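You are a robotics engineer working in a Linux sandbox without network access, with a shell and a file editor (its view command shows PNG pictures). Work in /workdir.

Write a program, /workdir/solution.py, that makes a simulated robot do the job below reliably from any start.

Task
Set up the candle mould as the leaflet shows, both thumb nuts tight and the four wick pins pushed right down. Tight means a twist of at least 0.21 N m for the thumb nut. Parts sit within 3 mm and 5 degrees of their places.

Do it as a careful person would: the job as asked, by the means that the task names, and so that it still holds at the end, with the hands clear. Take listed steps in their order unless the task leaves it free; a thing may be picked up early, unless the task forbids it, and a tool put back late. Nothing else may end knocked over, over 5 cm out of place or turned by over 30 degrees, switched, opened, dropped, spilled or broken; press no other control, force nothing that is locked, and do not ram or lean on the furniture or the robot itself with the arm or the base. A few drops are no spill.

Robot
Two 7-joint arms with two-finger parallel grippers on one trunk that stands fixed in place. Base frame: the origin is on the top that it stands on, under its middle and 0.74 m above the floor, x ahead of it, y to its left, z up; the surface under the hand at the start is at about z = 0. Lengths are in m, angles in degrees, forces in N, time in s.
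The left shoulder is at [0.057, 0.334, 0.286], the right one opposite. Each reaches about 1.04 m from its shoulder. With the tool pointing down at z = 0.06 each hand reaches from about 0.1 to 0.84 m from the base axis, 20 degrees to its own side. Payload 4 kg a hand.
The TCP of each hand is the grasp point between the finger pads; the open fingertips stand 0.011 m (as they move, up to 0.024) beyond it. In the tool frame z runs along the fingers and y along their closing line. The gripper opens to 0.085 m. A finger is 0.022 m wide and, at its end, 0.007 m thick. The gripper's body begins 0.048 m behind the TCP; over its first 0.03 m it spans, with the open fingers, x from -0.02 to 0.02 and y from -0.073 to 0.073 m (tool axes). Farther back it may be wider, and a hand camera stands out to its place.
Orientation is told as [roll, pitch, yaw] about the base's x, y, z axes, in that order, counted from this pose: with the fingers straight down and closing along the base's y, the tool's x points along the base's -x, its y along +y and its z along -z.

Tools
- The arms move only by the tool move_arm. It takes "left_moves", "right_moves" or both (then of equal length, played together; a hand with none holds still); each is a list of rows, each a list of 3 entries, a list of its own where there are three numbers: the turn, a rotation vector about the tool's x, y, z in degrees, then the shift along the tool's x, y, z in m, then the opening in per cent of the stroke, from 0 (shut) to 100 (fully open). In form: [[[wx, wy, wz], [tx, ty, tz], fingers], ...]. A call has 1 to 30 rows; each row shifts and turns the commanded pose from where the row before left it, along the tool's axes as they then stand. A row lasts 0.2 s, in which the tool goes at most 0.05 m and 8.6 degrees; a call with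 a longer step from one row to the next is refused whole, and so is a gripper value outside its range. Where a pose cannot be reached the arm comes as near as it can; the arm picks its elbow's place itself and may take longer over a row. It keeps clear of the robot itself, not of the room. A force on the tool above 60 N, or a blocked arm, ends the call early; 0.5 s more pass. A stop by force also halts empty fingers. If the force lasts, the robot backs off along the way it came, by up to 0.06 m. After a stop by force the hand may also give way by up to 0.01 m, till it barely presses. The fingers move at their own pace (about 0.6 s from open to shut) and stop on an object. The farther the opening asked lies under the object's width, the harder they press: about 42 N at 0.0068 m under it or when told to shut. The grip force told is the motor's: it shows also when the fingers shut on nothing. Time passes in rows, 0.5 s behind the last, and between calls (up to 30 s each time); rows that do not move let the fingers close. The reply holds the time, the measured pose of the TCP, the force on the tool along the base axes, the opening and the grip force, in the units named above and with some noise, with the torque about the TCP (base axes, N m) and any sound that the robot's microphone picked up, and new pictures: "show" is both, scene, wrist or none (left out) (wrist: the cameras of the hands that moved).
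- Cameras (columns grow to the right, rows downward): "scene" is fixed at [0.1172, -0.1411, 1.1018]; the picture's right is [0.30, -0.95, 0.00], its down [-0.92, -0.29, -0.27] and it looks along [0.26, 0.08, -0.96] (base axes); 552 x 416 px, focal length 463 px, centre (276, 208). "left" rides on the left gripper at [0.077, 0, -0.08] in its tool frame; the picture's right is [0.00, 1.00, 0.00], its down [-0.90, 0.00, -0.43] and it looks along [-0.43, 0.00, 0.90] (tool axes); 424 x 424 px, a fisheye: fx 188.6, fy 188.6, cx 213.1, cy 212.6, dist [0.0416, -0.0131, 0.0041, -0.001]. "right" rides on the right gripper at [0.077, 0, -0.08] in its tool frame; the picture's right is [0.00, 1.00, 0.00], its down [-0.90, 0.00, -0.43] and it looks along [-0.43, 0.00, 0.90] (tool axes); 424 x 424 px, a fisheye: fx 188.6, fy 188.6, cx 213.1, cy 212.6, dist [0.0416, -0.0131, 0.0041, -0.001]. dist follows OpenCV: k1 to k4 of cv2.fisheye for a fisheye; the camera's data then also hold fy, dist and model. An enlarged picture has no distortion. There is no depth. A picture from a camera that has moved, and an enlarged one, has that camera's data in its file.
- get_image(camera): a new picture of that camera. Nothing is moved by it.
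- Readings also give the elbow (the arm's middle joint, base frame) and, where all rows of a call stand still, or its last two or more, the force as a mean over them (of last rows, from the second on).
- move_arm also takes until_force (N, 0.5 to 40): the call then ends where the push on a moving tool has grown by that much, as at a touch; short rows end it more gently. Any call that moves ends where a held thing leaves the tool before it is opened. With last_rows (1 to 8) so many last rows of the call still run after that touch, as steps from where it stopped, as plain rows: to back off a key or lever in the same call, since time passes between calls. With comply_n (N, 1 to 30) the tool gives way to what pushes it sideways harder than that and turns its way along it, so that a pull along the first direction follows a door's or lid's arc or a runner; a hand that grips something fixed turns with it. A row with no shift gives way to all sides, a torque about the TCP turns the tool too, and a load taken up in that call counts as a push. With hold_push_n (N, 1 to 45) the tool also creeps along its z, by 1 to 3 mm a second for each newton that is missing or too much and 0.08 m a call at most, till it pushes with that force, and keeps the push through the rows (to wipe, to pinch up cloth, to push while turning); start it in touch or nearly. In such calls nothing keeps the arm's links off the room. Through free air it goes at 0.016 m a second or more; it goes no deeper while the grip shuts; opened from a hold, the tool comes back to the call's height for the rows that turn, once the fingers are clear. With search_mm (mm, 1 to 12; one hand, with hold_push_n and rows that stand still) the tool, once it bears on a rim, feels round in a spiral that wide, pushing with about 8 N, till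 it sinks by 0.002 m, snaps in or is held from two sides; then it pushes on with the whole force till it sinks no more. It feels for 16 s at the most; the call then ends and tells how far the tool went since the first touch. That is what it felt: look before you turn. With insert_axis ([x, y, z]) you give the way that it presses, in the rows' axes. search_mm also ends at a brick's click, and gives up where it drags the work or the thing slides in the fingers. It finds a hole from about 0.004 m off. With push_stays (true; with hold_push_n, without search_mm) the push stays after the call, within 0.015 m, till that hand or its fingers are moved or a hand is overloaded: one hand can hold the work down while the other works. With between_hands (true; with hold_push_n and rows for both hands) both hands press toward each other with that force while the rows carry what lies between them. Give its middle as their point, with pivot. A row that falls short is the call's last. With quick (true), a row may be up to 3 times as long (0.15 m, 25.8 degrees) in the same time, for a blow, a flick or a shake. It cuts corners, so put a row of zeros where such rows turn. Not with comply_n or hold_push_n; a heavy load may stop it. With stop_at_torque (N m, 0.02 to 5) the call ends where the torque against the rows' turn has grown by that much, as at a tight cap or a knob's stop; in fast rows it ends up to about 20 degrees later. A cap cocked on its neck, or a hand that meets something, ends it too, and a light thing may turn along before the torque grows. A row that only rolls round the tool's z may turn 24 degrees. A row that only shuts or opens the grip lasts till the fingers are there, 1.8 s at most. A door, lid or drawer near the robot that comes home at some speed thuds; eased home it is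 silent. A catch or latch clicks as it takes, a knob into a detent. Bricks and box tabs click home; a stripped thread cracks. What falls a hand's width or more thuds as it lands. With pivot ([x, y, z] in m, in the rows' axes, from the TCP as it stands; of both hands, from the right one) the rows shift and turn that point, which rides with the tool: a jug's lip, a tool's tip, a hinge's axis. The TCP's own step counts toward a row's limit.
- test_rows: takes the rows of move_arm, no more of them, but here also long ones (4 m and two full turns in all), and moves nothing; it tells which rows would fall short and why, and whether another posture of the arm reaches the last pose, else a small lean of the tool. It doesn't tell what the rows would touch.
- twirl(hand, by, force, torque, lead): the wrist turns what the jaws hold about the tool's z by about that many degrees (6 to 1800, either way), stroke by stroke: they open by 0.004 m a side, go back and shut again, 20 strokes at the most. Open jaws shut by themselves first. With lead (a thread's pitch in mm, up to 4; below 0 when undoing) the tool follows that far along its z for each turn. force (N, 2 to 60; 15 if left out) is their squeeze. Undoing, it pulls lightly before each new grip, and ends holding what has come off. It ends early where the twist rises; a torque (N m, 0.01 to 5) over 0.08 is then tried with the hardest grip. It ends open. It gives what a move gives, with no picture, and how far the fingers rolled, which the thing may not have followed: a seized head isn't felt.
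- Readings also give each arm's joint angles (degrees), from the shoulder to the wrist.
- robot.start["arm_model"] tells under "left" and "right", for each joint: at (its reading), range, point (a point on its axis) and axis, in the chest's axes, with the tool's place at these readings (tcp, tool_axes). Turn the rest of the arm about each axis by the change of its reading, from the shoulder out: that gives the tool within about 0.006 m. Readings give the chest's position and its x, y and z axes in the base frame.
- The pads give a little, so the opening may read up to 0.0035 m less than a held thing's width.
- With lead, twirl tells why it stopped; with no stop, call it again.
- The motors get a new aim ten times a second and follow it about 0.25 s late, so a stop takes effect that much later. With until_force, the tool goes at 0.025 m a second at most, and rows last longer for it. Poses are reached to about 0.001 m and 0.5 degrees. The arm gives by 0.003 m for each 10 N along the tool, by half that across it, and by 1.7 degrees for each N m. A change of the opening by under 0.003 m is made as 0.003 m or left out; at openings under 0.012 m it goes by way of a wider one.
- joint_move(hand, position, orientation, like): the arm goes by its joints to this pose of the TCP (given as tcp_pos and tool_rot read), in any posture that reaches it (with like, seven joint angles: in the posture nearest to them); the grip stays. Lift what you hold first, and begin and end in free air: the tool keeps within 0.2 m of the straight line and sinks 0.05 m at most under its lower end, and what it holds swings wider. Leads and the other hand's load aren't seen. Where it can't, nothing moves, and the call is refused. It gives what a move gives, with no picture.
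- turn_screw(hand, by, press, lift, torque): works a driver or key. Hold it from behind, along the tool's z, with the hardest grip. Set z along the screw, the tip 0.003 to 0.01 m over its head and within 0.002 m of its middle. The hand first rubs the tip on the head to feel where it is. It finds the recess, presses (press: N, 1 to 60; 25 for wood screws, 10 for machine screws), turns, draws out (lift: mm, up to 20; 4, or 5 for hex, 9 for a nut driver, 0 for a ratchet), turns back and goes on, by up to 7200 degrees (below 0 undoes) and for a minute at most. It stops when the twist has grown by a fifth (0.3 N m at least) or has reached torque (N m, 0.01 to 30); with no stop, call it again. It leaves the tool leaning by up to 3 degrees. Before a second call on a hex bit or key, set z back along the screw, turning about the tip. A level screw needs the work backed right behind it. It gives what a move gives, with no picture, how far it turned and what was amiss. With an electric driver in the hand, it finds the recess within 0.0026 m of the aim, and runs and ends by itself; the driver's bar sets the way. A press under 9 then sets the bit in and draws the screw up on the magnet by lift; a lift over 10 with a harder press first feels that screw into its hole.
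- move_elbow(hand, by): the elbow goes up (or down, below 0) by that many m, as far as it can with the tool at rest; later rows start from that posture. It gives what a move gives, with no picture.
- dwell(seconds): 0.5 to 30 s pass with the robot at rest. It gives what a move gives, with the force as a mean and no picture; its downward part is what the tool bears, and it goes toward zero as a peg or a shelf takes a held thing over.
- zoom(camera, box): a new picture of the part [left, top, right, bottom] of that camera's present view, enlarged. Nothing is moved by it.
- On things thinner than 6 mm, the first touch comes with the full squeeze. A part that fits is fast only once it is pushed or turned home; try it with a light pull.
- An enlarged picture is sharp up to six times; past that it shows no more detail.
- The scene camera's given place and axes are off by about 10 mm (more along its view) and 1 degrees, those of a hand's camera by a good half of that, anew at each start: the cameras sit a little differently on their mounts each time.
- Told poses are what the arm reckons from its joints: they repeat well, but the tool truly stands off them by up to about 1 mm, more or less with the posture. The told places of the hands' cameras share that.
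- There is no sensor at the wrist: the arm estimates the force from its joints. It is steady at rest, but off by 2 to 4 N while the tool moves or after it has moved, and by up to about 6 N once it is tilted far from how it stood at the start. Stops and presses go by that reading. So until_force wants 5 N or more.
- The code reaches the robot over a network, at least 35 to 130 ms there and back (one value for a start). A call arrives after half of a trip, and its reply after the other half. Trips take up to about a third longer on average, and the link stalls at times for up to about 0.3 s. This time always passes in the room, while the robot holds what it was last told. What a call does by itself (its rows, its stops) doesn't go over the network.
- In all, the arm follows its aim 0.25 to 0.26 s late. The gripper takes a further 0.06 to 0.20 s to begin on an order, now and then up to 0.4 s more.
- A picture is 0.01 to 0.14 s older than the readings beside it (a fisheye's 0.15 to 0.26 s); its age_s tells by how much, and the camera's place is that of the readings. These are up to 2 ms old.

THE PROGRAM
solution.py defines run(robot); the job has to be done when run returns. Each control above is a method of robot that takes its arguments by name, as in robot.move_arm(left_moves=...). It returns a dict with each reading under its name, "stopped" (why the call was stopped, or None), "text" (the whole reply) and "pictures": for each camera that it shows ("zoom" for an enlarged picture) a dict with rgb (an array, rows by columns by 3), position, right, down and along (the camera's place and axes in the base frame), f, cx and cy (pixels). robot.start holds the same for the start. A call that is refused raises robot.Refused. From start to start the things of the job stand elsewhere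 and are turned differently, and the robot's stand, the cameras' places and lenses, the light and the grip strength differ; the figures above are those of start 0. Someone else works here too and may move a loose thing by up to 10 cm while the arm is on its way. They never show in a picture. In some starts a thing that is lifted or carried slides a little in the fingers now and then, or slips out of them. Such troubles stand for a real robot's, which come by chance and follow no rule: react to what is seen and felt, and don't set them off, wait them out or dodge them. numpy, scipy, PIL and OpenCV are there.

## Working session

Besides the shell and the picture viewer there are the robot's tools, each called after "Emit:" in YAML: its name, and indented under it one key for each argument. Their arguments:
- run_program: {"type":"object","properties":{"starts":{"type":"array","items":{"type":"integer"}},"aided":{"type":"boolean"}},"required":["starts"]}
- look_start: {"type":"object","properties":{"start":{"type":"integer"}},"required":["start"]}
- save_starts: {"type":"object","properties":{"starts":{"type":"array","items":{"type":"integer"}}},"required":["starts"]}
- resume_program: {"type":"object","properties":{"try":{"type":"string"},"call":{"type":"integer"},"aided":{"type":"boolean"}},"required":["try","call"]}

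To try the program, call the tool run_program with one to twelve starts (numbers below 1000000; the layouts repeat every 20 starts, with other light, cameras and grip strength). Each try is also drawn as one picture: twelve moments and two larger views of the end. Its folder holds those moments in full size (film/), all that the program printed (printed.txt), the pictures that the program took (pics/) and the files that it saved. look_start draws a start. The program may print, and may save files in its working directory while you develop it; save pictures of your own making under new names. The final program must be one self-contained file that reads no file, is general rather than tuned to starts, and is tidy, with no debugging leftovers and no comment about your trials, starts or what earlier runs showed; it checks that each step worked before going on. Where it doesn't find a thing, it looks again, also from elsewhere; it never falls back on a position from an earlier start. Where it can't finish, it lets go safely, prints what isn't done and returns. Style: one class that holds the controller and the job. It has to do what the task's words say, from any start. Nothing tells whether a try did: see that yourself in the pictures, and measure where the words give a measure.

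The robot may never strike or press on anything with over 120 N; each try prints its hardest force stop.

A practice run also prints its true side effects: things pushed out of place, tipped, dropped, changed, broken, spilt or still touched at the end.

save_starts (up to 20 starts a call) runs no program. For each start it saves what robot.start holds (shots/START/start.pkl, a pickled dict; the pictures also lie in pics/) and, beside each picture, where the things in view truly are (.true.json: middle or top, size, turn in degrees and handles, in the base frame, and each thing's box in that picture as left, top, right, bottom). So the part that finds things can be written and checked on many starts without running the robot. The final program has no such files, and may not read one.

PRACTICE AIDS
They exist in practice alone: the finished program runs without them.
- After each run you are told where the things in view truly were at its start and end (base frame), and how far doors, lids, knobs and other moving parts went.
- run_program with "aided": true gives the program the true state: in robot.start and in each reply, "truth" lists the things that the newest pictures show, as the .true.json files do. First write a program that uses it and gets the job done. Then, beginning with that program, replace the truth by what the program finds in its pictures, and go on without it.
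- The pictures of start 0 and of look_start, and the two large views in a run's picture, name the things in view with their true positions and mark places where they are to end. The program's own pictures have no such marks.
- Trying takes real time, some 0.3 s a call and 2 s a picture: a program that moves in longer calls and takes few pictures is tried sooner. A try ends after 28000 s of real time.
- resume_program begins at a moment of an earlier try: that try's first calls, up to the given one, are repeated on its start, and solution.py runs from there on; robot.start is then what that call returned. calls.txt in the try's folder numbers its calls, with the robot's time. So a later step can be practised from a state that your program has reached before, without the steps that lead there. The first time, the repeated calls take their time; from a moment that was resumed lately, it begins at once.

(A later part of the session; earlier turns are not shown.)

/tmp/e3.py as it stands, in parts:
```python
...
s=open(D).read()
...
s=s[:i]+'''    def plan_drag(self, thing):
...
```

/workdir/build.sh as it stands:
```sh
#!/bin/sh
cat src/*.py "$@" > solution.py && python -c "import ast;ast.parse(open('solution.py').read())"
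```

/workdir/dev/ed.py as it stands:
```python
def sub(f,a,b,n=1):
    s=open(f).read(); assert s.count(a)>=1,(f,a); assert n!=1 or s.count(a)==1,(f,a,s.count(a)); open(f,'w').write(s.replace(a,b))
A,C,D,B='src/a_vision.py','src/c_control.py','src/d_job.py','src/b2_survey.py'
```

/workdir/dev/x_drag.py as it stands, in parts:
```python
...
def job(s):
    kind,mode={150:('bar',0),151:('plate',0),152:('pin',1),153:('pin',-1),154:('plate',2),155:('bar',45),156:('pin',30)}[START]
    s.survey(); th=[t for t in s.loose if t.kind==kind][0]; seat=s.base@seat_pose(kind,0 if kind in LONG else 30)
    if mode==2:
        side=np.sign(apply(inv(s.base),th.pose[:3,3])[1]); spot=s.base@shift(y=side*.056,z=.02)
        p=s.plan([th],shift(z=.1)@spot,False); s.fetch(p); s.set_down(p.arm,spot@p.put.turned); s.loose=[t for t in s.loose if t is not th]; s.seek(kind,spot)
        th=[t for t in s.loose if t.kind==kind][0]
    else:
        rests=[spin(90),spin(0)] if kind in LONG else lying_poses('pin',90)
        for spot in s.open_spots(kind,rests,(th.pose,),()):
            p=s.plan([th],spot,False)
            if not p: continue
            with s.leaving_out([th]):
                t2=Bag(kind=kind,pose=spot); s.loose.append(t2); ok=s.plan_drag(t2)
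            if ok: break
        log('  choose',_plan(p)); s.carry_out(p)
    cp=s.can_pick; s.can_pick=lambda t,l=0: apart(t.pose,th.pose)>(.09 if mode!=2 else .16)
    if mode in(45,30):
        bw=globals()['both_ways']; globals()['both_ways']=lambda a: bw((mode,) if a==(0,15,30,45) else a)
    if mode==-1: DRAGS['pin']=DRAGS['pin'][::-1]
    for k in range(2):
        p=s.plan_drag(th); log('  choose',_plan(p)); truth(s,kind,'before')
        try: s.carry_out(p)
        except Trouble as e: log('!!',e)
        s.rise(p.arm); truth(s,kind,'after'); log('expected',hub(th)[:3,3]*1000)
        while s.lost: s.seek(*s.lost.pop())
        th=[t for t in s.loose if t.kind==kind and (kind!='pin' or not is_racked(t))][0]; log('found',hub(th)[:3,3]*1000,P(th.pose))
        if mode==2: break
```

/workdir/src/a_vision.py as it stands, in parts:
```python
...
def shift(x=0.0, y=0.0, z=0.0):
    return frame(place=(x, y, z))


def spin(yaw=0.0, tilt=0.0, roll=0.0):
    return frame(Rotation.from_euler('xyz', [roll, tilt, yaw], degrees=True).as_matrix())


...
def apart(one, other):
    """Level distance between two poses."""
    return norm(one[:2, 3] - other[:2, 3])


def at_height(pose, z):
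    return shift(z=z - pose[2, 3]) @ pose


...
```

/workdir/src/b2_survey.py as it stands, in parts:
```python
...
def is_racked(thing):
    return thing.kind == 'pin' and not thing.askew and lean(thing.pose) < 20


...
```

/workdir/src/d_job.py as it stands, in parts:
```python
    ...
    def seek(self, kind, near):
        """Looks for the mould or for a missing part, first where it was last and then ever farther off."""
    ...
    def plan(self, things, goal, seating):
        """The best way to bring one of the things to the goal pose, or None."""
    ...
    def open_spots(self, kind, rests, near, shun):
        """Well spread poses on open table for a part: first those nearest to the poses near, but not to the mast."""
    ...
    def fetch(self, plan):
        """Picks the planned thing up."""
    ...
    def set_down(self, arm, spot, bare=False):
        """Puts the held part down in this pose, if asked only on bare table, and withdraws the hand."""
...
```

Emit:
run_program:
  starts: [150,151,152,153,154,155,156]
  aided: true

```text
start 150: the program crashed; ended at 131 s after 85 calls; force stops 0; side effects: none; picture: runs/022_start150/film.png
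truly, at the start (base frame, m): mould base middle [0.356, 0.034, 0.083], turned -87.0 degrees; silicone plug middle [0.432, 0.349, 0.013], turned 18.0 degrees; mould tube middle [0.322, 0.267, 0.045], turned 55.0 degrees; wick pin middle [0.441, -0.192, 0.084], turned -90.0 degrees; silicone plug middle [0.184, 0.062, 0.013], turned -87.0 degrees; mould tube middle [0.33, 0.371, 0.045], turned 98.0 degrees; wick pin middle [0.441, -0.231, 0.084], turned -90.0 degrees; silicone plug middle [0.485, 0.419, 0.013], turned 75.0 degrees; mould tube middle [0.565, 0.314, 0.045], turned 92.0 degrees; wick pin middle [0.441, -0.27, 0.084], turned -90.0 degrees; silicone plug middle [0.4, 0.275, 0.013], turned 149.0 degrees; mould tube middle [0.171, 0.329, 0.045], turned -99.0 degrees; wick pin middle [0.441, -0.309, 0.084], turned -90.0 degrees; pouring plate middle [0.255, 0.05, 0.019], turned -90.0 degrees; pin guide bar middle [0.475, 0.05, 0.017], turned -90.0 degrees; spacer middle [0.164, -0.088, 0.01], turned 19.0 degrees
truly, at the end (base frame, m): mould base middle [0.356, 0.034, 0.083], turned -87.0 degrees; silicone plug middle [0.432, 0.349, 0.013], turned 18.0 degrees; mould tube middle [0.322, 0.267, 0.045], turned 55.0 degrees; wick pin middle [0.441, -0.192, 0.084], turned -90.0 degrees; silicone plug middle [0.184, 0.062, 0.013], turned -87.0 degrees; mould tube middle [0.33, 0.371, 0.045], turned 98.0 degrees; wick pin middle [0.441, -0.231, 0.084], turned -90.0 degrees; silicone plug middle [0.485, 0.419, 0.013], turned 75.0 degrees; mould tube middle [0.565, 0.314, 0.045], turned 92.0 degrees; wick pin middle [0.441, -0.27, 0.084], turned -90.0 degrees; silicone plug middle [0.4, 0.275, 0.013], turned 149.0 degrees; mould tube middle [0.171, 0.329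, 0.045], turned -99.0 degrees; wick pin middle [0.441, -0.309, 0.084], turned -90.0 degrees; pouring plate middle [0.255, 0.05, 0.019], turned -90.0 degrees; pin guide bar middle [0.193, -0.29, 0.005], turned -90.0 degrees; spacer middle [0.164, -0.088, 0.01], turned 19.0 degrees
_drag(th); log('  choose',_plan(p)); truth(s,kind,'before')
  File "solution.py", line 1682, in plan_drag
    ranks = [(pick.cost + lean(pick.tool @ DOWN) / 10 - 40 * point @ way, pick) for point, pick in picks * helps]
                                                                                                   ~~~~~~^~~~~~~
TypeError: can't multiply sequence by non-int of type 'numpy.bool'

built 0 MB 418
Traceback (most recent call last):
  File "solution.py", line 2216, in run
    print('built',len(s.built),'MB',resource.getrusage(resource.RUSAGE_SELF).ru_maxrss//1024); _state(s)
                                                                                               ~~~~~~^^^
  File "solution.py", line 2168, in _state
    pickle.dump(d,open(f'state{_count[0]:04d}.pkl','wb'))
    ~~~~~~~~~~~^^^^^^^^^^^^^^^^^^^^^^^^^^^^^^^^^^^^^^^^^^
AttributeError: Can't get local object 'job.<locals>.<lambda>'

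start 151: the program crashed; ended at 146 s after 89 calls; force stops 0; side effects: none; picture: runs/022_start151/film.png
truly, at the start (base frame, m): mould base middle [0.366, -0.022, 0.083], turned -89.0 degrees; silicone plug middle [0.268, 0.232, 0.013], turned 139.0 degrees; mould tube middle [0.527, 0.263, 0.045], turned 113.0 degrees; wick pin middle [0.441, -0.292, 0.084], turned -90.0 degrees; silicone plug middle [0.23, 0.152, 0.013], turned 54.0 degrees; mould tube middle [0.211, 0.358, 0.045], turned -56.0 degrees; wick pin middle [0.441, -0.331, 0.084], turned -90.0 degrees; silicone plug middle [0.398, 0.282, 0.013], turned -74.0 degrees; mould tube middle [0.312, 0.326, 0.045], turned -100.0 degrees; wick pin middle [0.441, -0.37, 0.084], turned -90.0 degrees; silicone plug middle [0.133, 0.193, 0.013], turned 69.0 degrees; mould tube middle [0.398, 0.211, 0.045], turned -124.0 degrees; wick pin middle [0.441, -0.409, 0.084], turned -90.0 degrees; pouring plate middle [0.201, -0.051, 0.015], turned 58.0 degrees; pin guide bar middle [0.475, -0.05, 0.017], turned -90.0 degrees; spacer middle [0.399, -0.307, 0.01], turned -78.0 degrees
truly, at the end (base frame, m): mould base middle [0.366, -0.022, 0.083], turned -89.0 degrees; silicone plug middle [0.268, 0.232, 0.013], turned 139.0 degrees; mould tube middle [0.527, 0.263, 0.045], turned 113.0 degrees; wick pin middle [0.441, -0.292, 0.084], turned -90.0 degrees; silicone plug middle [0.23, 0.152, 0.013], turned 54.0 degrees; mould tube middle [0.211, 0.358, 0.045], turned -56.0 degrees; wick pin middle [0.441, -0.331, 0.084], turned -90.0 degrees; silicone plug middle [0.398, 0.282, 0.013], turned -74.0 degrees; mould tube middle [0.312, 0.326, 0.045], turned -100.0 degrees; wick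 pin middle [0.441, -0.37, 0.084], turned -90.0 degrees; silicone plug middle [0.133, 0.193, 0.013], turned 69.0 degrees; mould tube middle [0.398, 0.211, 0.045], turned -124.0 degrees; wick pin middle [0.441, -0.409, 0.084], turned -90.0 degrees; pouring plate middle [0.155, -0.551, 0.007], turned -90.0 degrees; pin guide bar middle [0.475, -0.05, 0.017], turned -90.0 degrees; spacer middle [0.399, -0.307, 0.01], turned -78.0 degrees
_drag(th); log('  choose',_plan(p)); truth(s,kind,'before')
  File "solution.py", line 1682, in plan_drag
    ranks = [(pick.cost + lean(pick.tool @ DOWN) / 10 - 40 * point @ way, pick) for point, pick in picks * helps]
                                                                                                   ~~~~~~^~~~~~~
TypeError: can't multiply sequence by non-int of type 'numpy.bool'

built 0 MB 411
Traceback (most recent call last):
  File "solution.py", line 2216, in run
    print('built',len(s.built),'MB',resource.getrusage(resource.RUSAGE_SELF).ru_maxrss//1024); _state(s)
                                                                                               ~~~~~~^^^
  File "solution.py", line 2168, in _state
    pickle.dump(d,open(f'state{_count[0]:04d}.pkl','wb'))
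    ~~~~~~~~~~~^^^^^^^^^^^^^^^^^^^^^^^^^^^^^^^^^^^^^^^^^^
AttributeError: Can't get local object 'job.<locals>.<lambda>'

start 152: the program ran to its end; ended at 95 s after 72 calls; force stops 0; side effects: none; picture: runs/022_start152/film.png
truly, at the start (base frame, m): mould base middle [0.365, -0.069, 0.083], turned -85.0 degrees; silicone plug middle [0.381, 0.256, 0.013], turned -53.0 degrees; mould tube middle [0.411, 0.343, 0.045], turned -66.0 degrees; wick pin middle [0.441, -0.292, 0.084], turned -90.0 degrees; silicone plug middle [0.203, 0.211, 0.013], turned -87.0 degrees; mould tube middle [0.235, 0.147, 0.045], turned 128.0 degrees; wick pin middle [0.441, -0.331, 0.084], turned -90.0 degrees; silicone plug middle [0.562, 0.124, 0.013], turned -64.0 degrees; mould tube middle [0.311, 0.166, 0.045], turned -175.0 degrees; wick pin middle [0.441, -0.37, 0.084], turned -90.0 degrees; silicone plug middle [0.543, 0.277, 0.013], turned 134.0 degrees; mould tube middle [0.057, 0.187, 0.045], turned 106.0 degrees; wick pin middle [0.441, -0.409, 0.084], turned -90.0 degrees; pouring plate middle [0.144, -0.042, 0.007], turned 92.0 degrees; pin guide bar middle [0.475, -0.05, 0.017], turned -90.0 degrees; spacer middle [0.315, -0.381, 0.01], turned 32.0 degrees
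truly, at the end (base frame, m): mould base middle [0.365, -0.069, 0.083], turned -85.0 degrees; silicone plug middle [0.381, 0.256, 0.013], turned -53.0 degrees; mould tube middle [0.411, 0.343, 0.045], turned -66.0 degrees; wick pin middle [0.441, -0.292, 0.084], turned -90.0 degrees; silicone plug middle [0.203, 0.211, 0.013], turned -87.0 degrees; mould tube middle [0.235, 0.147, 0.045], turned 128.0 degrees; wick pin middle [0.441, -0.331, 0.084], turned -90.0 degrees; silicone plug middle [0.562, 0.124, 0.013], turned -64.0 degrees; mould tube middle [0.311, 0.166, 0.045], turned -175.0 degrees; wick pin middle [0.441, -0.37, 0.084], turned -90.0 degrees; silicone plug middle [0.543, 0.277, 0.013], turned 134.0 degrees; mould tube middle [0.057, 0.187, 0.045], turned 106.0 degrees; wick pin middle [0.441, -0.409, 0.084], turned -90.0 degrees; pouring plate middle [0.144, -0.042, 0.007], turned 92.0 degrees; pin guide bar middle [0.475, -0.05, 0.017], turned -90.0 degrees; spacer middle [0.315, -0.381, 0.01], turned 32.0 degrees
Traceback (most recent call last):
  File "solution.py", line 2213, in run
    try: job(s)
         ~~~^^^
  File "solution.py", line 2236, in job
    log('  choose',_plan(p)); s.carry_out(p)
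                              ~~~~~~~~~~~^^^
  File "solution.py", line 1834, in carry_out
    if plan.hold is None:
       ^^^^^^^^^
AttributeError: 'NoneType' object has no attribute 'hold'

built 0 MB 405

start 153: the program ran to its end; ended at 108 s after 75 calls; force stops 0; side effects: none; picture: runs/022_start153/film.png
truly, at the start (base frame, m): mould base middle [0.392, 0.076, 0.083], turned -92.0 degrees; silicone plug middle [0.17, 0.105, 0.013], turned 102.0 degrees; mould tube middle [0.378, 0.389, 0.045], turned 7.0 degrees; wick pin middle [0.441, -0.192, 0.084], turned -90.0 degrees; silicone plug middle [0.182, 0.35, 0.013], turned -161.0 degrees; mould tube middle [0.532, 0.417, 0.045], turned 14.0 degrees; wick pin middle [0.441, -0.231, 0.084], turned -90.0 degrees; silicone plug middle [0.305, 0.463, 0.013], turned 166.0 degrees; mould tube middle [0.268, 0.334, 0.045], turned 105.0 degrees; wick pin middle [0.441, -0.27, 0.084], turned -90.0 degrees; silicone plug middle [0.345, 0.316, 0.013], turned -99.0 degrees; mould tube middle [0.45, 0.455, 0.045], turned 122.0 degrees; wick pin middle [0.441, -0.309, 0.084], turned -90.0 degrees; pouring plate middle [0.255, 0.05, 0.019], turned -90.0 degrees; pin guide bar middle [0.469, 0.053, 0.017], turned -91.0 degrees; spacer middle [0.342, -0.336, 0.01], turned -42.0 degrees
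truly, at the end (base frame, m): mould base middle [0.392, 0.076, 0.083], turned -92.0 degrees; silicone plug middle [0.17, 0.105, 0.013], turned 102.0 degrees; mould tube middle [0.378, 0.389, 0.045], turned 7.0 degrees; wick pin middle [0.441, -0.192, 0.084], turned -90.0 degrees; silicone plug middle [0.182, 0.35, 0.013], turned -161.0 degrees; mould tube middle [0.532, 0.417, 0.045], turned 14.0 degrees; wick pin middle [0.441, -0.231, 0.084], turned -90.0 degrees; silicone plug middle [0.305, 0.463, 0.013], turned 166.0 degrees; mould tube middle [0.268, 0.334, 0.045], turned 105.0 degrees; wick pin middle [0.441, -0.27, 0.084], turned -90.0 degrees; silicone plug middle [0.345, 0.316, 0.013], turned -99.0 degrees; mould tube middle [0.45, 0.455, 0.045], turned 122.0 degrees; wick pin middle [0.442, -0.31, 0.083], turned -90.0 degrees; pouring plate middle [0.255, 0.05, 0.019], turned -90.0 degrees; pin guide bar middle [0.469, 0.053, 0.017], turned -91.0 degrees; spacer middle [0.342, -0.336, 0.01], turned -42.0 degrees
line 1836, in carry_out
    self.fetch(plan)
    ~~~~~~~~~~^^^^^^
  File "solution.py", line 2156, in g
    try: r=f(self,*a,**k)
           ~^^^^^^^^^^^^^
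  File "solution.py", line 1749, in fetch
    self.close_in(plan)
    ~~~~~~~~~~~~~^^^^^^
  File "solution.py", line 1741, in close_in
    raise Trouble(f'the {thing.kind} is not gripped properly')
RuntimeError: the pin is not gripped properly

built 0 MB 420

start 154: the program crashed; ended at 157 s after 106 calls; force stops 0; side effects: none; picture: runs/022_start154/film.png
truly, at the start (base frame, m): mould base middle [0.388, -0.049, 0.083], turned 86.0 degrees; silicone plug middle [0.186, 0.076, 0.013], turned 60.0 degrees; mould tube middle [0.453, 0.255, 0.045], turned -154.0 degrees; wick pin middle [0.441, -0.292, 0.084], turned -90.0 degrees; silicone plug middle [0.151, 0.248, 0.013], turned -56.0 degrees; mould tube middle [0.314, 0.253, 0.045], turned -87.0 degrees; wick pin middle [0.441, -0.331, 0.084], turned -90.0 degrees; silicone plug middle [0.112, 0.014, 0.013], turned -48.0 degrees; mould tube middle [0.455, 0.173, 0.045], turned -64.0 degrees; wick pin middle [0.442, -0.37, 0.084], turned -90.0 degrees; silicone plug middle [0.517, 0.339, 0.013], turned -85.0 degrees; mould tube middle [0.235, 0.356, 0.045], turned 95.0 degrees; wick pin middle [0.442, -0.409, 0.084], turned -90.0 degrees; pouring plate middle [0.255, -0.05, 0.019], turned -90.0 degrees; pin guide bar middle [0.475, -0.05, 0.017], turned -90.0 degrees; spacer middle [0.447, -0.495, 0.01], turned -56.0 degrees
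truly, at the end (base frame, m): mould base middle [0.388, -0.049, 0.083], turned 86.0 degrees; silicone plug middle [0.186, 0.076, 0.013], turned 60.0 degrees; mould tube middle [0.453, 0.255, 0.045], turned -154.0 degrees; wick pin middle [0.441, -0.292, 0.084], turned -90.0 degrees; silicone plug middle [0.151, 0.248, 0.013], turned -56.0 degrees; mould tube middle [0.314, 0.253, 0.045], turned -87.0 degrees; wick pin middle [0.441, -0.331, 0.084], turned -90.0 degrees; silicone plug middle [0.112, 0.014, 0.013], turned -48.0 degrees; mould tube middle [0.455, 0.173, 0.045], turned -64.0 degrees; wick pin middle [0.442, -0.37, 0.084], turned -90.0 degrees; silicone plug middle [0.517, 0.339, 0.013], turned -85.0 degrees; mould tube middle [0.235, 0.356, 0.045], turned 95.0 degrees; wick pin middle [0.442, -0.409, 0.084], turned -90.0 degrees; pouring plate middle [0.326, -0.046, 0.018], turned -94.0 degrees; pin guide bar middle [0.475, -0.05, 0.017], turned -90.0 degrees; spacer middle [0.447, -0.495, 0.01], turned -56.0 degrees
_drag(th); log('  choose',_plan(p)); truth(s,kind,'before')
  File "solution.py", line 1682, in plan_drag
    ranks = [(pick.cost + lean(pick.tool @ DOWN) / 10 - 40 * point @ way, pick) for point, pick in picks * helps]
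                                                                                                   ~~~~~~^~~~~~~
TypeError: can't multiply sequence by non-int of type 'numpy.bool'

built 0 MB 412
Traceback (most recent call last):
  File "solution.py", line 2216, in run
    print('built',len(s.built),'MB',resource.getrusage(resource.RUSAGE_SELF).ru_maxrss//1024); _state(s)
                                                                                               ~~~~~~^^^
  File "solution.py", line 2168, in _state
    pickle.dump(d,open(f'state{_count[0]:04d}.pkl','wb'))
    ~~~~~~~~~~~^^^^^^^^^^^^^^^^^^^^^^^^^^^^^^^^^^^^^^^^^^
AttributeError: Can't get local object 'job.<locals>.<lambda>'

start 155: the program ran to its end; ended at 165 s after 89 calls; force stops 0; side effects: mould guide is still touched; picture: runs/022_start155/film.png
truly, at the start (base frame, m): mould base middle [0.353, 0.11, 0.083], turned 93.0 degrees; silicone plug middle [0.145, 0.08, 0.013], turned 87.0 degrees; mould tube middle [0.494, 0.46, 0.045], turned -80.0 degrees; wick pin middle [0.441, -0.092, 0.084], turned -90.0 degrees; silicone plug middle [0.086, 0.249, 0.013], turned -81.0 degrees; mould tube middle [0.328, 0.308, 0.045], turned 179.0 degrees; wick pin middle [0.441, -0.131, 0.084], turned -90.0 degrees; silicone plug middle [0.35, 0.388, 0.013], turned -161.0 degrees; mould tube middle [0.346, 0.56, 0.045], turned -157.0 degrees; wick pin middle [0.441, -0.17, 0.084], turned -90.0 degrees; silicone plug middle [0.449, 0.347, 0.013], turned 34.0 degrees; mould tube middle [0.292, 0.463, 0.045], turned 144.0 degrees; wick pin middle [0.441, -0.209, 0.084], turned -90.0 degrees; pouring plate middle [0.255, 0.15, 0.019], turned -90.0 degrees; pin guide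 bar middle [0.475, 0.15, 0.017], turned -90.0 degrees; spacer middle [0.64, -0.066, 0.01], turned -68.0 degrees
truly, at the end (base frame, m): mould base middle [0.353, 0.11, 0.083], turned 93.0 degrees; silicone plug middle [0.145, 0.08, 0.013], turned 87.0 degrees; mould tube middle [0.494, 0.46, 0.045], turned -80.0 degrees; wick pin middle [0.441, -0.092, 0.084], turned -90.0 degrees; silicone plug middle [0.086, 0.249, 0.013], turned -81.0 degrees; mould tube middle [0.328, 0.308, 0.045], turned 179.0 degrees; wick pin middle [0.441, -0.131, 0.084], turned -90.0 degrees; silicone plug middle [0.35, 0.388, 0.013], turned -161.0 degrees; mould tube middle [0.346, 0.56, 0.045], turned -157.0 degrees; wick pin middle [0.441, -0.17, 0.084], turned -90.0 degrees; silicone plug middle [0.449, 0.347, 0.013], turned 34.0 degrees; mould tube middle [0.292, 0.463, 0.045], turned 144.0 degrees; wick pin middle [0.441, -0.209, 0.084], turned -90.0 degrees; pouring plate middle [0.255, 0.15, 0.019], turned -90.0 degrees; pin guide bar middle [0.151, 0.282, 0.125], turned -89.0 degrees; spacer middle [0.556, -0.092, 0.01], turned 34.0 degrees
carry_out
    self.set_down(plan.arm, plan.spot @ plan.put.turned, bare=True)
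    ~~~~~~~~~~~~~^^^^^^^^^^^^^^^^^^^^^^^^^^^^^^^^^^^^^^^^^^^^^^^^^^
  File "solution.py", line 2156, in g
    try: r=f(self,*a,**k)
           ~^^^^^^^^^^^^^
  File "solution.py", line 1786, in set_down
    raise Trouble(f'the {thing.kind} meets something on the table')
RuntimeError: the bar meets something on the table

built 0 MB 413

start 156: the program ran to its end; ended at 290 s after 147 calls; force stops 0; side effects: none; picture: runs/022_start156/film.png
truly, at the start (base frame, m): mould base middle [0.349, 0.069, 0.083], turned -87.0 degrees; silicone plug middle [0.271, 0.364, 0.013], turned 123.0 degrees; mould tube middle [0.368, 0.311, 0.045], turned -41.0 degrees; wick pin middle [0.441, -0.192, 0.084], turned -90.0 degrees; silicone plug middle [0.634, 0.285, 0.013], turned -22.0 degrees; mould tube middle [0.068, 0.222, 0.045], turned 117.0 degrees; wick pin middle [0.441, -0.231, 0.084], turned -90.0 degrees; silicone plug middle [0.162, 0.035, 0.013], turned -146.0 degrees; mould tube middle [0.231, 0.271, 0.045], turned 102.0 degrees; wick pin middle [0.441, -0.27, 0.084], turned -90.0 degrees; silicone plug middle [0.177, 0.193, 0.013], turned -39.0 degrees; mould tube middle [0.492, 0.293, 0.045], turned 177.0 degrees; wick pin middle [0.442, -0.309, 0.084], turned -90.0 degrees; pouring plate middle [0.255, 0.05, 0.019], turned -90.0 degrees; pin guide bar middle [0.463, 0.054, 0.017], turned -84.0 degrees; spacer middle [0.431, -0.423, 0.01], turned -117.0 degrees
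truly, at the end (base frame, m): mould base middle [0.349, 0.069, 0.083], turned -87.0 degrees; silicone plug middle [0.271, 0.364, 0.013], turned 123.0 degrees; mould tube middle [0.368, 0.311, 0.045], turned -41.0 degrees; wick pin middle [0.441, -0.192, 0.084], turned -90.0 degrees; silicone plug middle [0.634, 0.285, 0.013], turned -22.0 degrees; mould tube middle [0.068, 0.222, 0.045], turned 117.0 degrees; wick pin middle [0.442, -0.231, 0.083], turned -91.0 degrees; silicone plug middle [0.162, 0.035, 0.013], turned -146.0 degrees; mould tube middle [0.231, 0.271, 0.045], turned 102.0 degrees; wick pin middle [0.441, -0.27, 0.084], turned -90.0 degrees; silicone plug middle [0.177, 0.193, 0.013], turned -39.0 degrees; mould tube middle [0.492, 0.293, 0.045], turned 177.0 degrees; wick pin middle [0.442, -0.309, 0.084], turned -90.0 degrees; pouring plate middle [0.255, 0.05, 0.019], turned -90.0 degrees; pin guide bar middle [0.463, 0.054, 0.017], turned -84.0 degrees; spacer middle [0.431, -0.423, 0.01], turned -117.0 degrees
line 1836, in carry_out
    self.fetch(plan)
    ~~~~~~~~~~^^^^^^
  File "solution.py", line 2156, in g
    try: r=f(self,*a,**k)
           ~^^^^^^^^^^^^^
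  File "solution.py", line 1749, in fetch
    self.close_in(plan)
    ~~~~~~~~~~~~~^^^^^^
  File "solution.py", line 1741, in close_in
    raise Trouble(f'the {thing.kind} is not gripped properly')
RuntimeError: the pin is not gripped properly

built 0 MB 539
```

```bash
cd /workdir && for r in 155 153 156; do echo == $r; sed -n '/choose/,$p' runs/022_start$r/log.txt | head -24 | cut -c1-190; done; grep -n "take_stock" runs/022_start156/log.txt | cut -c1-60; grep -c identify runs/022_start156/log.txt
```

```text
== 155
  choose right cost 10.7 pick 0.0 put 5.0 w20 tilt 20 bar at [475.5 150.4  10.8] lean 0 SPOT [151.7 282.3] lean 0
      #64 t106 move_ r  [  63.8 -593.2  420.3] [  0.1   0.1 179.9] F[-0.3 -1.9  1.2] T[ 19  -6 -10] w31.6 g0 
      #65 t110 joint l  [ 57.  594.9 419.9] [   0.     0.  -178.5] F[-0.7  1.5  0.9] T[-14 -18   1] w85.3 g0 
      #67 t115 joint r  [ 497.4 -471.1  346.8] [   3.6    9.3 -132.6] F[ 1.4 -0.4  1.6] T[ -9  13 -14] w31.6 g0 
      #68 t119 joint r  [475.3 142.7 224.9] [ -0.1  20.  -90.4] F[ 0.3  0.5 -0.5] T[-16 -11  -9] w31.6 g0 
    fit locate bar #70 [0.3 0.3 1.4][-0.  -0.1  0. ] m0.90 n796
      #73 t122 move_ r  [475.7 141.5 225.3] [  0.1  20.5 -90.2] F[ 0.8  0.3 -0.3] T[-18   2 -12] w31.6 g0 
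      #74 t130 move_ r until=9 [475.  142.   63.9] [  0.   20.5 -90.2] F[-0.4 -0.6  1.6] T[-18  -5   0] w31.6 g0 
    fit locate bar #75 [-0.7 -0.  -0.5][0.  0.1 0.1] m0.89 n499
      #78 t132 move_ r until=9 [475.7 141.8  39.1] [  0.2  19.9 -89.6] F[-0.7 -0.9  0.6] T[ -7 -17  -1] w31.6 g0 
      #79 t134 move_ r  [475.5 141.8  39.3] [  0.2  20.  -89.6] F[-1.3 -1.3  0.5] T[ 16 -15   7] w20.0 g44 
      #80 t135 move_ r  [475.4 140.8  58.8] [  0.   20.1 -89.6] F[ 0.4 -0.2 -4.7] T[-19  -7  -1] w20.0 g43 
      #81 t137 move_ r  [475.6 142.  227.7] [  0.1  20.  -89.7] F[ 0.1 -0.9 -4.3] T[-22 -10   0] w20.0 g44 
      #82 t140 joint r  [152.1 273.9 227.5] [  0.   20.  -88.8] F[ 0.9 -0.2 -4.7] T[-16  16   1] w20.0 g44 
    fit look_in_hand bar #84 [-0.   0.   0.3][-0.1  0.   0.1] m0.74 n90
    fit look_in_hand bar #84 [0.5 0.  0.6][-0.1 -1.3  0.1] m0.68 n83
    fit look_in_hand bar #84 [ 0.1  0.1 -0.2][-0.1 -0.2  0.1] m0.76 n93
      #85 t145 move_ r until=9 [151.6 274.  147.2] [  0.   19.9 -88.8] F[ 0.2 -1.7 -4.2] T[1 1 0] w20.0 g44 
      #86 t152 move_ r until=6 [151.6 274.  147.4] [  0.   20.  -88.8] F[ 0.2 -1.8 -4.3] T[ 3  2 -1] w20.0 g44 
      #87 t155 move_ r until=6 [151.6 274.  147.4] [  0.   20.  -88.8] F[ 0.1 -1.6 -4.2] T[ 0  1 -3] w20.0 g44 
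      #88 t162 move_ r until=10 [151.6 274.  147.4] [  0.   20.  -88.8] F[ 0.1 -1.8 -4.3] T[ 3  0 -2] w20.0 g44 
      #89 t165 move_ r until=10 [151.6 274.  147.4] [  0.   20.  -88.8] F[ 0.1 -1.7 -4.3] T[ 1  1 -2] w20.0 g44 
!! set_down: RuntimeError the bar meets something on the table
Traceback (most recent call last):
== 153
  choose left cost 28.5 pick 12.0 put 0.0 w14 tilt -75 pin at [ 440.9 -308.6    6. ] lean 0 SPOT [ 350.2 -247.5] lean 88
      #63 t87 move_ l  [415.4 454.1 420.3] [-0.1  0.2 44.3] F[-0.4  1.   0.9] T[-26   0   9] w25.5 g0 
      #64 t91 joint l  [603.9 278.5 325.6] [ 27.9 -42.5  24. ] F[ 0.3 -1.  -0.2] T[ 12 -11  14] w25.5 g0 
      #65 t95 joint l  [ 419.1 -301.   225. ] [  0.2 -75.2 -20.2] F[ 1.4  1.9 -0.1] T[ -8  12 -38] w25.5 g0 
    fit locate pin #67 [-5.   1.6  0.5][0.7 1.2 0. ] m0.76 n74
      #68 t97 move_ l  [ 414.5 -299.1  225. ] [ -0.7 -74.8 -19.3] F[1.6 1.2 0.7] T[-10  13 -19] w25.5 g0 
      #69 t99 move_ l until=9 [ 413.6 -298.6  249.5] [  0.1 -75.2 -20.1] F[-0.2  1.3 -0.4] T[  8  -7 -13] w25.5 g0 
    fit locate pin #70 [ 3.6 -1.3  0.1][-0.7 -2.   0. ] m0.87 n85
      #71 t100 move_ l until=9 [ 418.2 -300.7  249.4] [  0.2 -75.2 -20.2] F[ 0.5  1.7 -0.7] T[  2   0 -40] w25.5 g0 
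    fit locate pin #72 [0.2 0.2 0.4][-0.6 -2.  -0. ] m0.85 n84
      #73 t105 move_ l until=9 [ 417.6 -300.1  157. ] [ -0.4 -74.7 -19.6] F[1.1 0.9 1.1] T[ 14  20 -21] w25.5 g0 
      #74 t107 move_ l  [ 414.8 -300.5  158.1] [ -0.6 -74.7 -19.5] F[-4.4  3.6  0.1] T[ -2 -20 -24] w0.0 g17 
      #75 t108 move_ l  [ 414.7 -300.3  158.2] [ -0.5 -74.7 -19.5] F[-0.2  1.7 -0.7] T[  3 -11 -21] w25.9 g0 
!! fetch: RuntimeError the pin is not gripped properly
Traceback (most recent call last):
  File "solution.py", line 2213, in run
    try: job(s)
         ~~~^^^
  File "solution.py", line 2236, in job
    log('  choose',_plan(p)); s.carry_out(p)
                              ~~~~~~~~~~~^^^
  File "solution.py", line 1836, in carry_out
    self.fetch(plan)
    ~~~~~~~~~~^^^^^^
== 156
  choose left cost 20.2 pick 1.0 put 0.0 w3 tilt -90 pin at [ 443.1 -230.5    6. ] lean 0 SPOT [ 348.4 -247.1] lean 88
      #136 t268 move_ l  [365.8 133.3 419.9] [ 0.1  0.2 45.6] F[ 0.7 -0.6  1.7] T[16  4 16] w14.8 g0 
      #137 t271 joint l  [490.5 104.6 314.7] [ 12.3 -55.   36.4] F[-0.8 -1.2 -0.1] T[ 21 -14  -4] w14.8 g0 
      #138 t275 joint l  [ 421.3 -226.6  224.3] [-150.2  -90.   140.2] F[-3.5  0.3  0.1] T[-16  29  14] w14.8 g0 
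    fit locate pin #140 [-3.3  0.1 -0.9][ 0.2 -2.5  0. ] m0.87 n67
      #141 t277 move_ l  [ 418.  -227.2  225.2] [-103.1  -90.    93.1] F[-2.6 -0.4 -0.8] T[-7 35 37] w14.8 g0 
      #142 t280 move_ l until=9 [ 418.5 -226.5  273.5] [-105.5  -90.    95.6] F[-3.9 -0.4 -1.4] T[-7 -6 22] w14.8 g0 
    fit locate pin #143 [0.7 0.1 0.2][ 0.3 -1.4 -0. ] m0.91 n87
      #144 t287 move_ l until=9 [ 418.6 -226.   126.8] [-141.2  -90.   131.3] F[-3.1  0.2 -0.1] T[ 6 24 25] w14.8 g0 
      #145 t288 move_ l until=9 [ 418.4 -226.2  116.6] [-110.6  -90.   100.7] F[-3.3 -0.4  0.8] T[-15  34  33] w14.8 g0 
      #146 t289 move_ l  [ 418.4 -226.2  116.7] [-109.8  -90.    99.8] F[-3.2 -0.4  1. ] T[-15  37  32] w0.0 g32 
      #147 t290 move_ l  [ 418.4 -226.2  116.6] [-106.6  -90.    96.7] F[-3.4 -0.4  1.1] T[-15  38  31] w14.8 g0 
!! fetch: RuntimeError the pin is not gripped properly
Traceback (most recent call last):
  File "solution.py", line 2213, in run
    try: job(s)
         ~~~^^^
  File "solution.py", line 2236, in job
    log('  choose',_plan(p)); s.carry_out(p)
                              ~~~~~~~~~~~^^^
  File "solution.py", line 1836, in carry_out
    self.fetch(plan)
    ~~~~~~~~~~^^^^^^
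  File "solution.py", line 2156, in g
23:  take_stock 28s 4 charts base [350.8  69.9   0. ][-0.   
28:  take_stock 5s 5 charts base [350.8  69.9   0. ][-0.   0
43:  take_stock 5s 6 charts base [350.8  69.9   0. ][-0.   0
70:  take_stock 6s 7 charts base [350.8  69.9   0. ][-0.   0
5
```

```bash
cd /workdir && python - <<'E'
exec(open('dev/ed.py').read())
X='dev/x_drag.py'
sub(X,"cp=s.can_pick; s.can_pick=lambda t,l=0: apart(t.pose,th.pose)>(.09 if mode!=2 else .16)","MouldSetter.can_pick=lambda s,t,l=0: bool(apart(t.pose,th.pose)>(.09 if mode!=2 else .16))")
sub(X,"    else:\n        rests=","""    elif kind=='pin':
        spot=at_height(s.bench@shift(-.2,-.3),0)
        for spot in s.open_spots('plate',[spin(0)],(spot,),()):
            spot=shift(*spot[:2,3]); p=s.plan([th],spot,True)
            if p: break
        s.fetch(p); s.set_down(p.arm,spot@p.put.turned); s.loose=[t for t in s.loose if t is not th]; s.built=[('plug',-90)]; s.seek(kind,spot); s.built=[]
        th=[t for t in s.loose if t.kind==kind and not is_racked(t)][0]
    else:
        rests=""")
sub(X,"            if not p: continue","            if not p or p.put.cost>1 or spot[0,3]<.2: continue")
E
sh build.sh dev/tail.py dev/x_drag.py
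```

```text
(no output)
```

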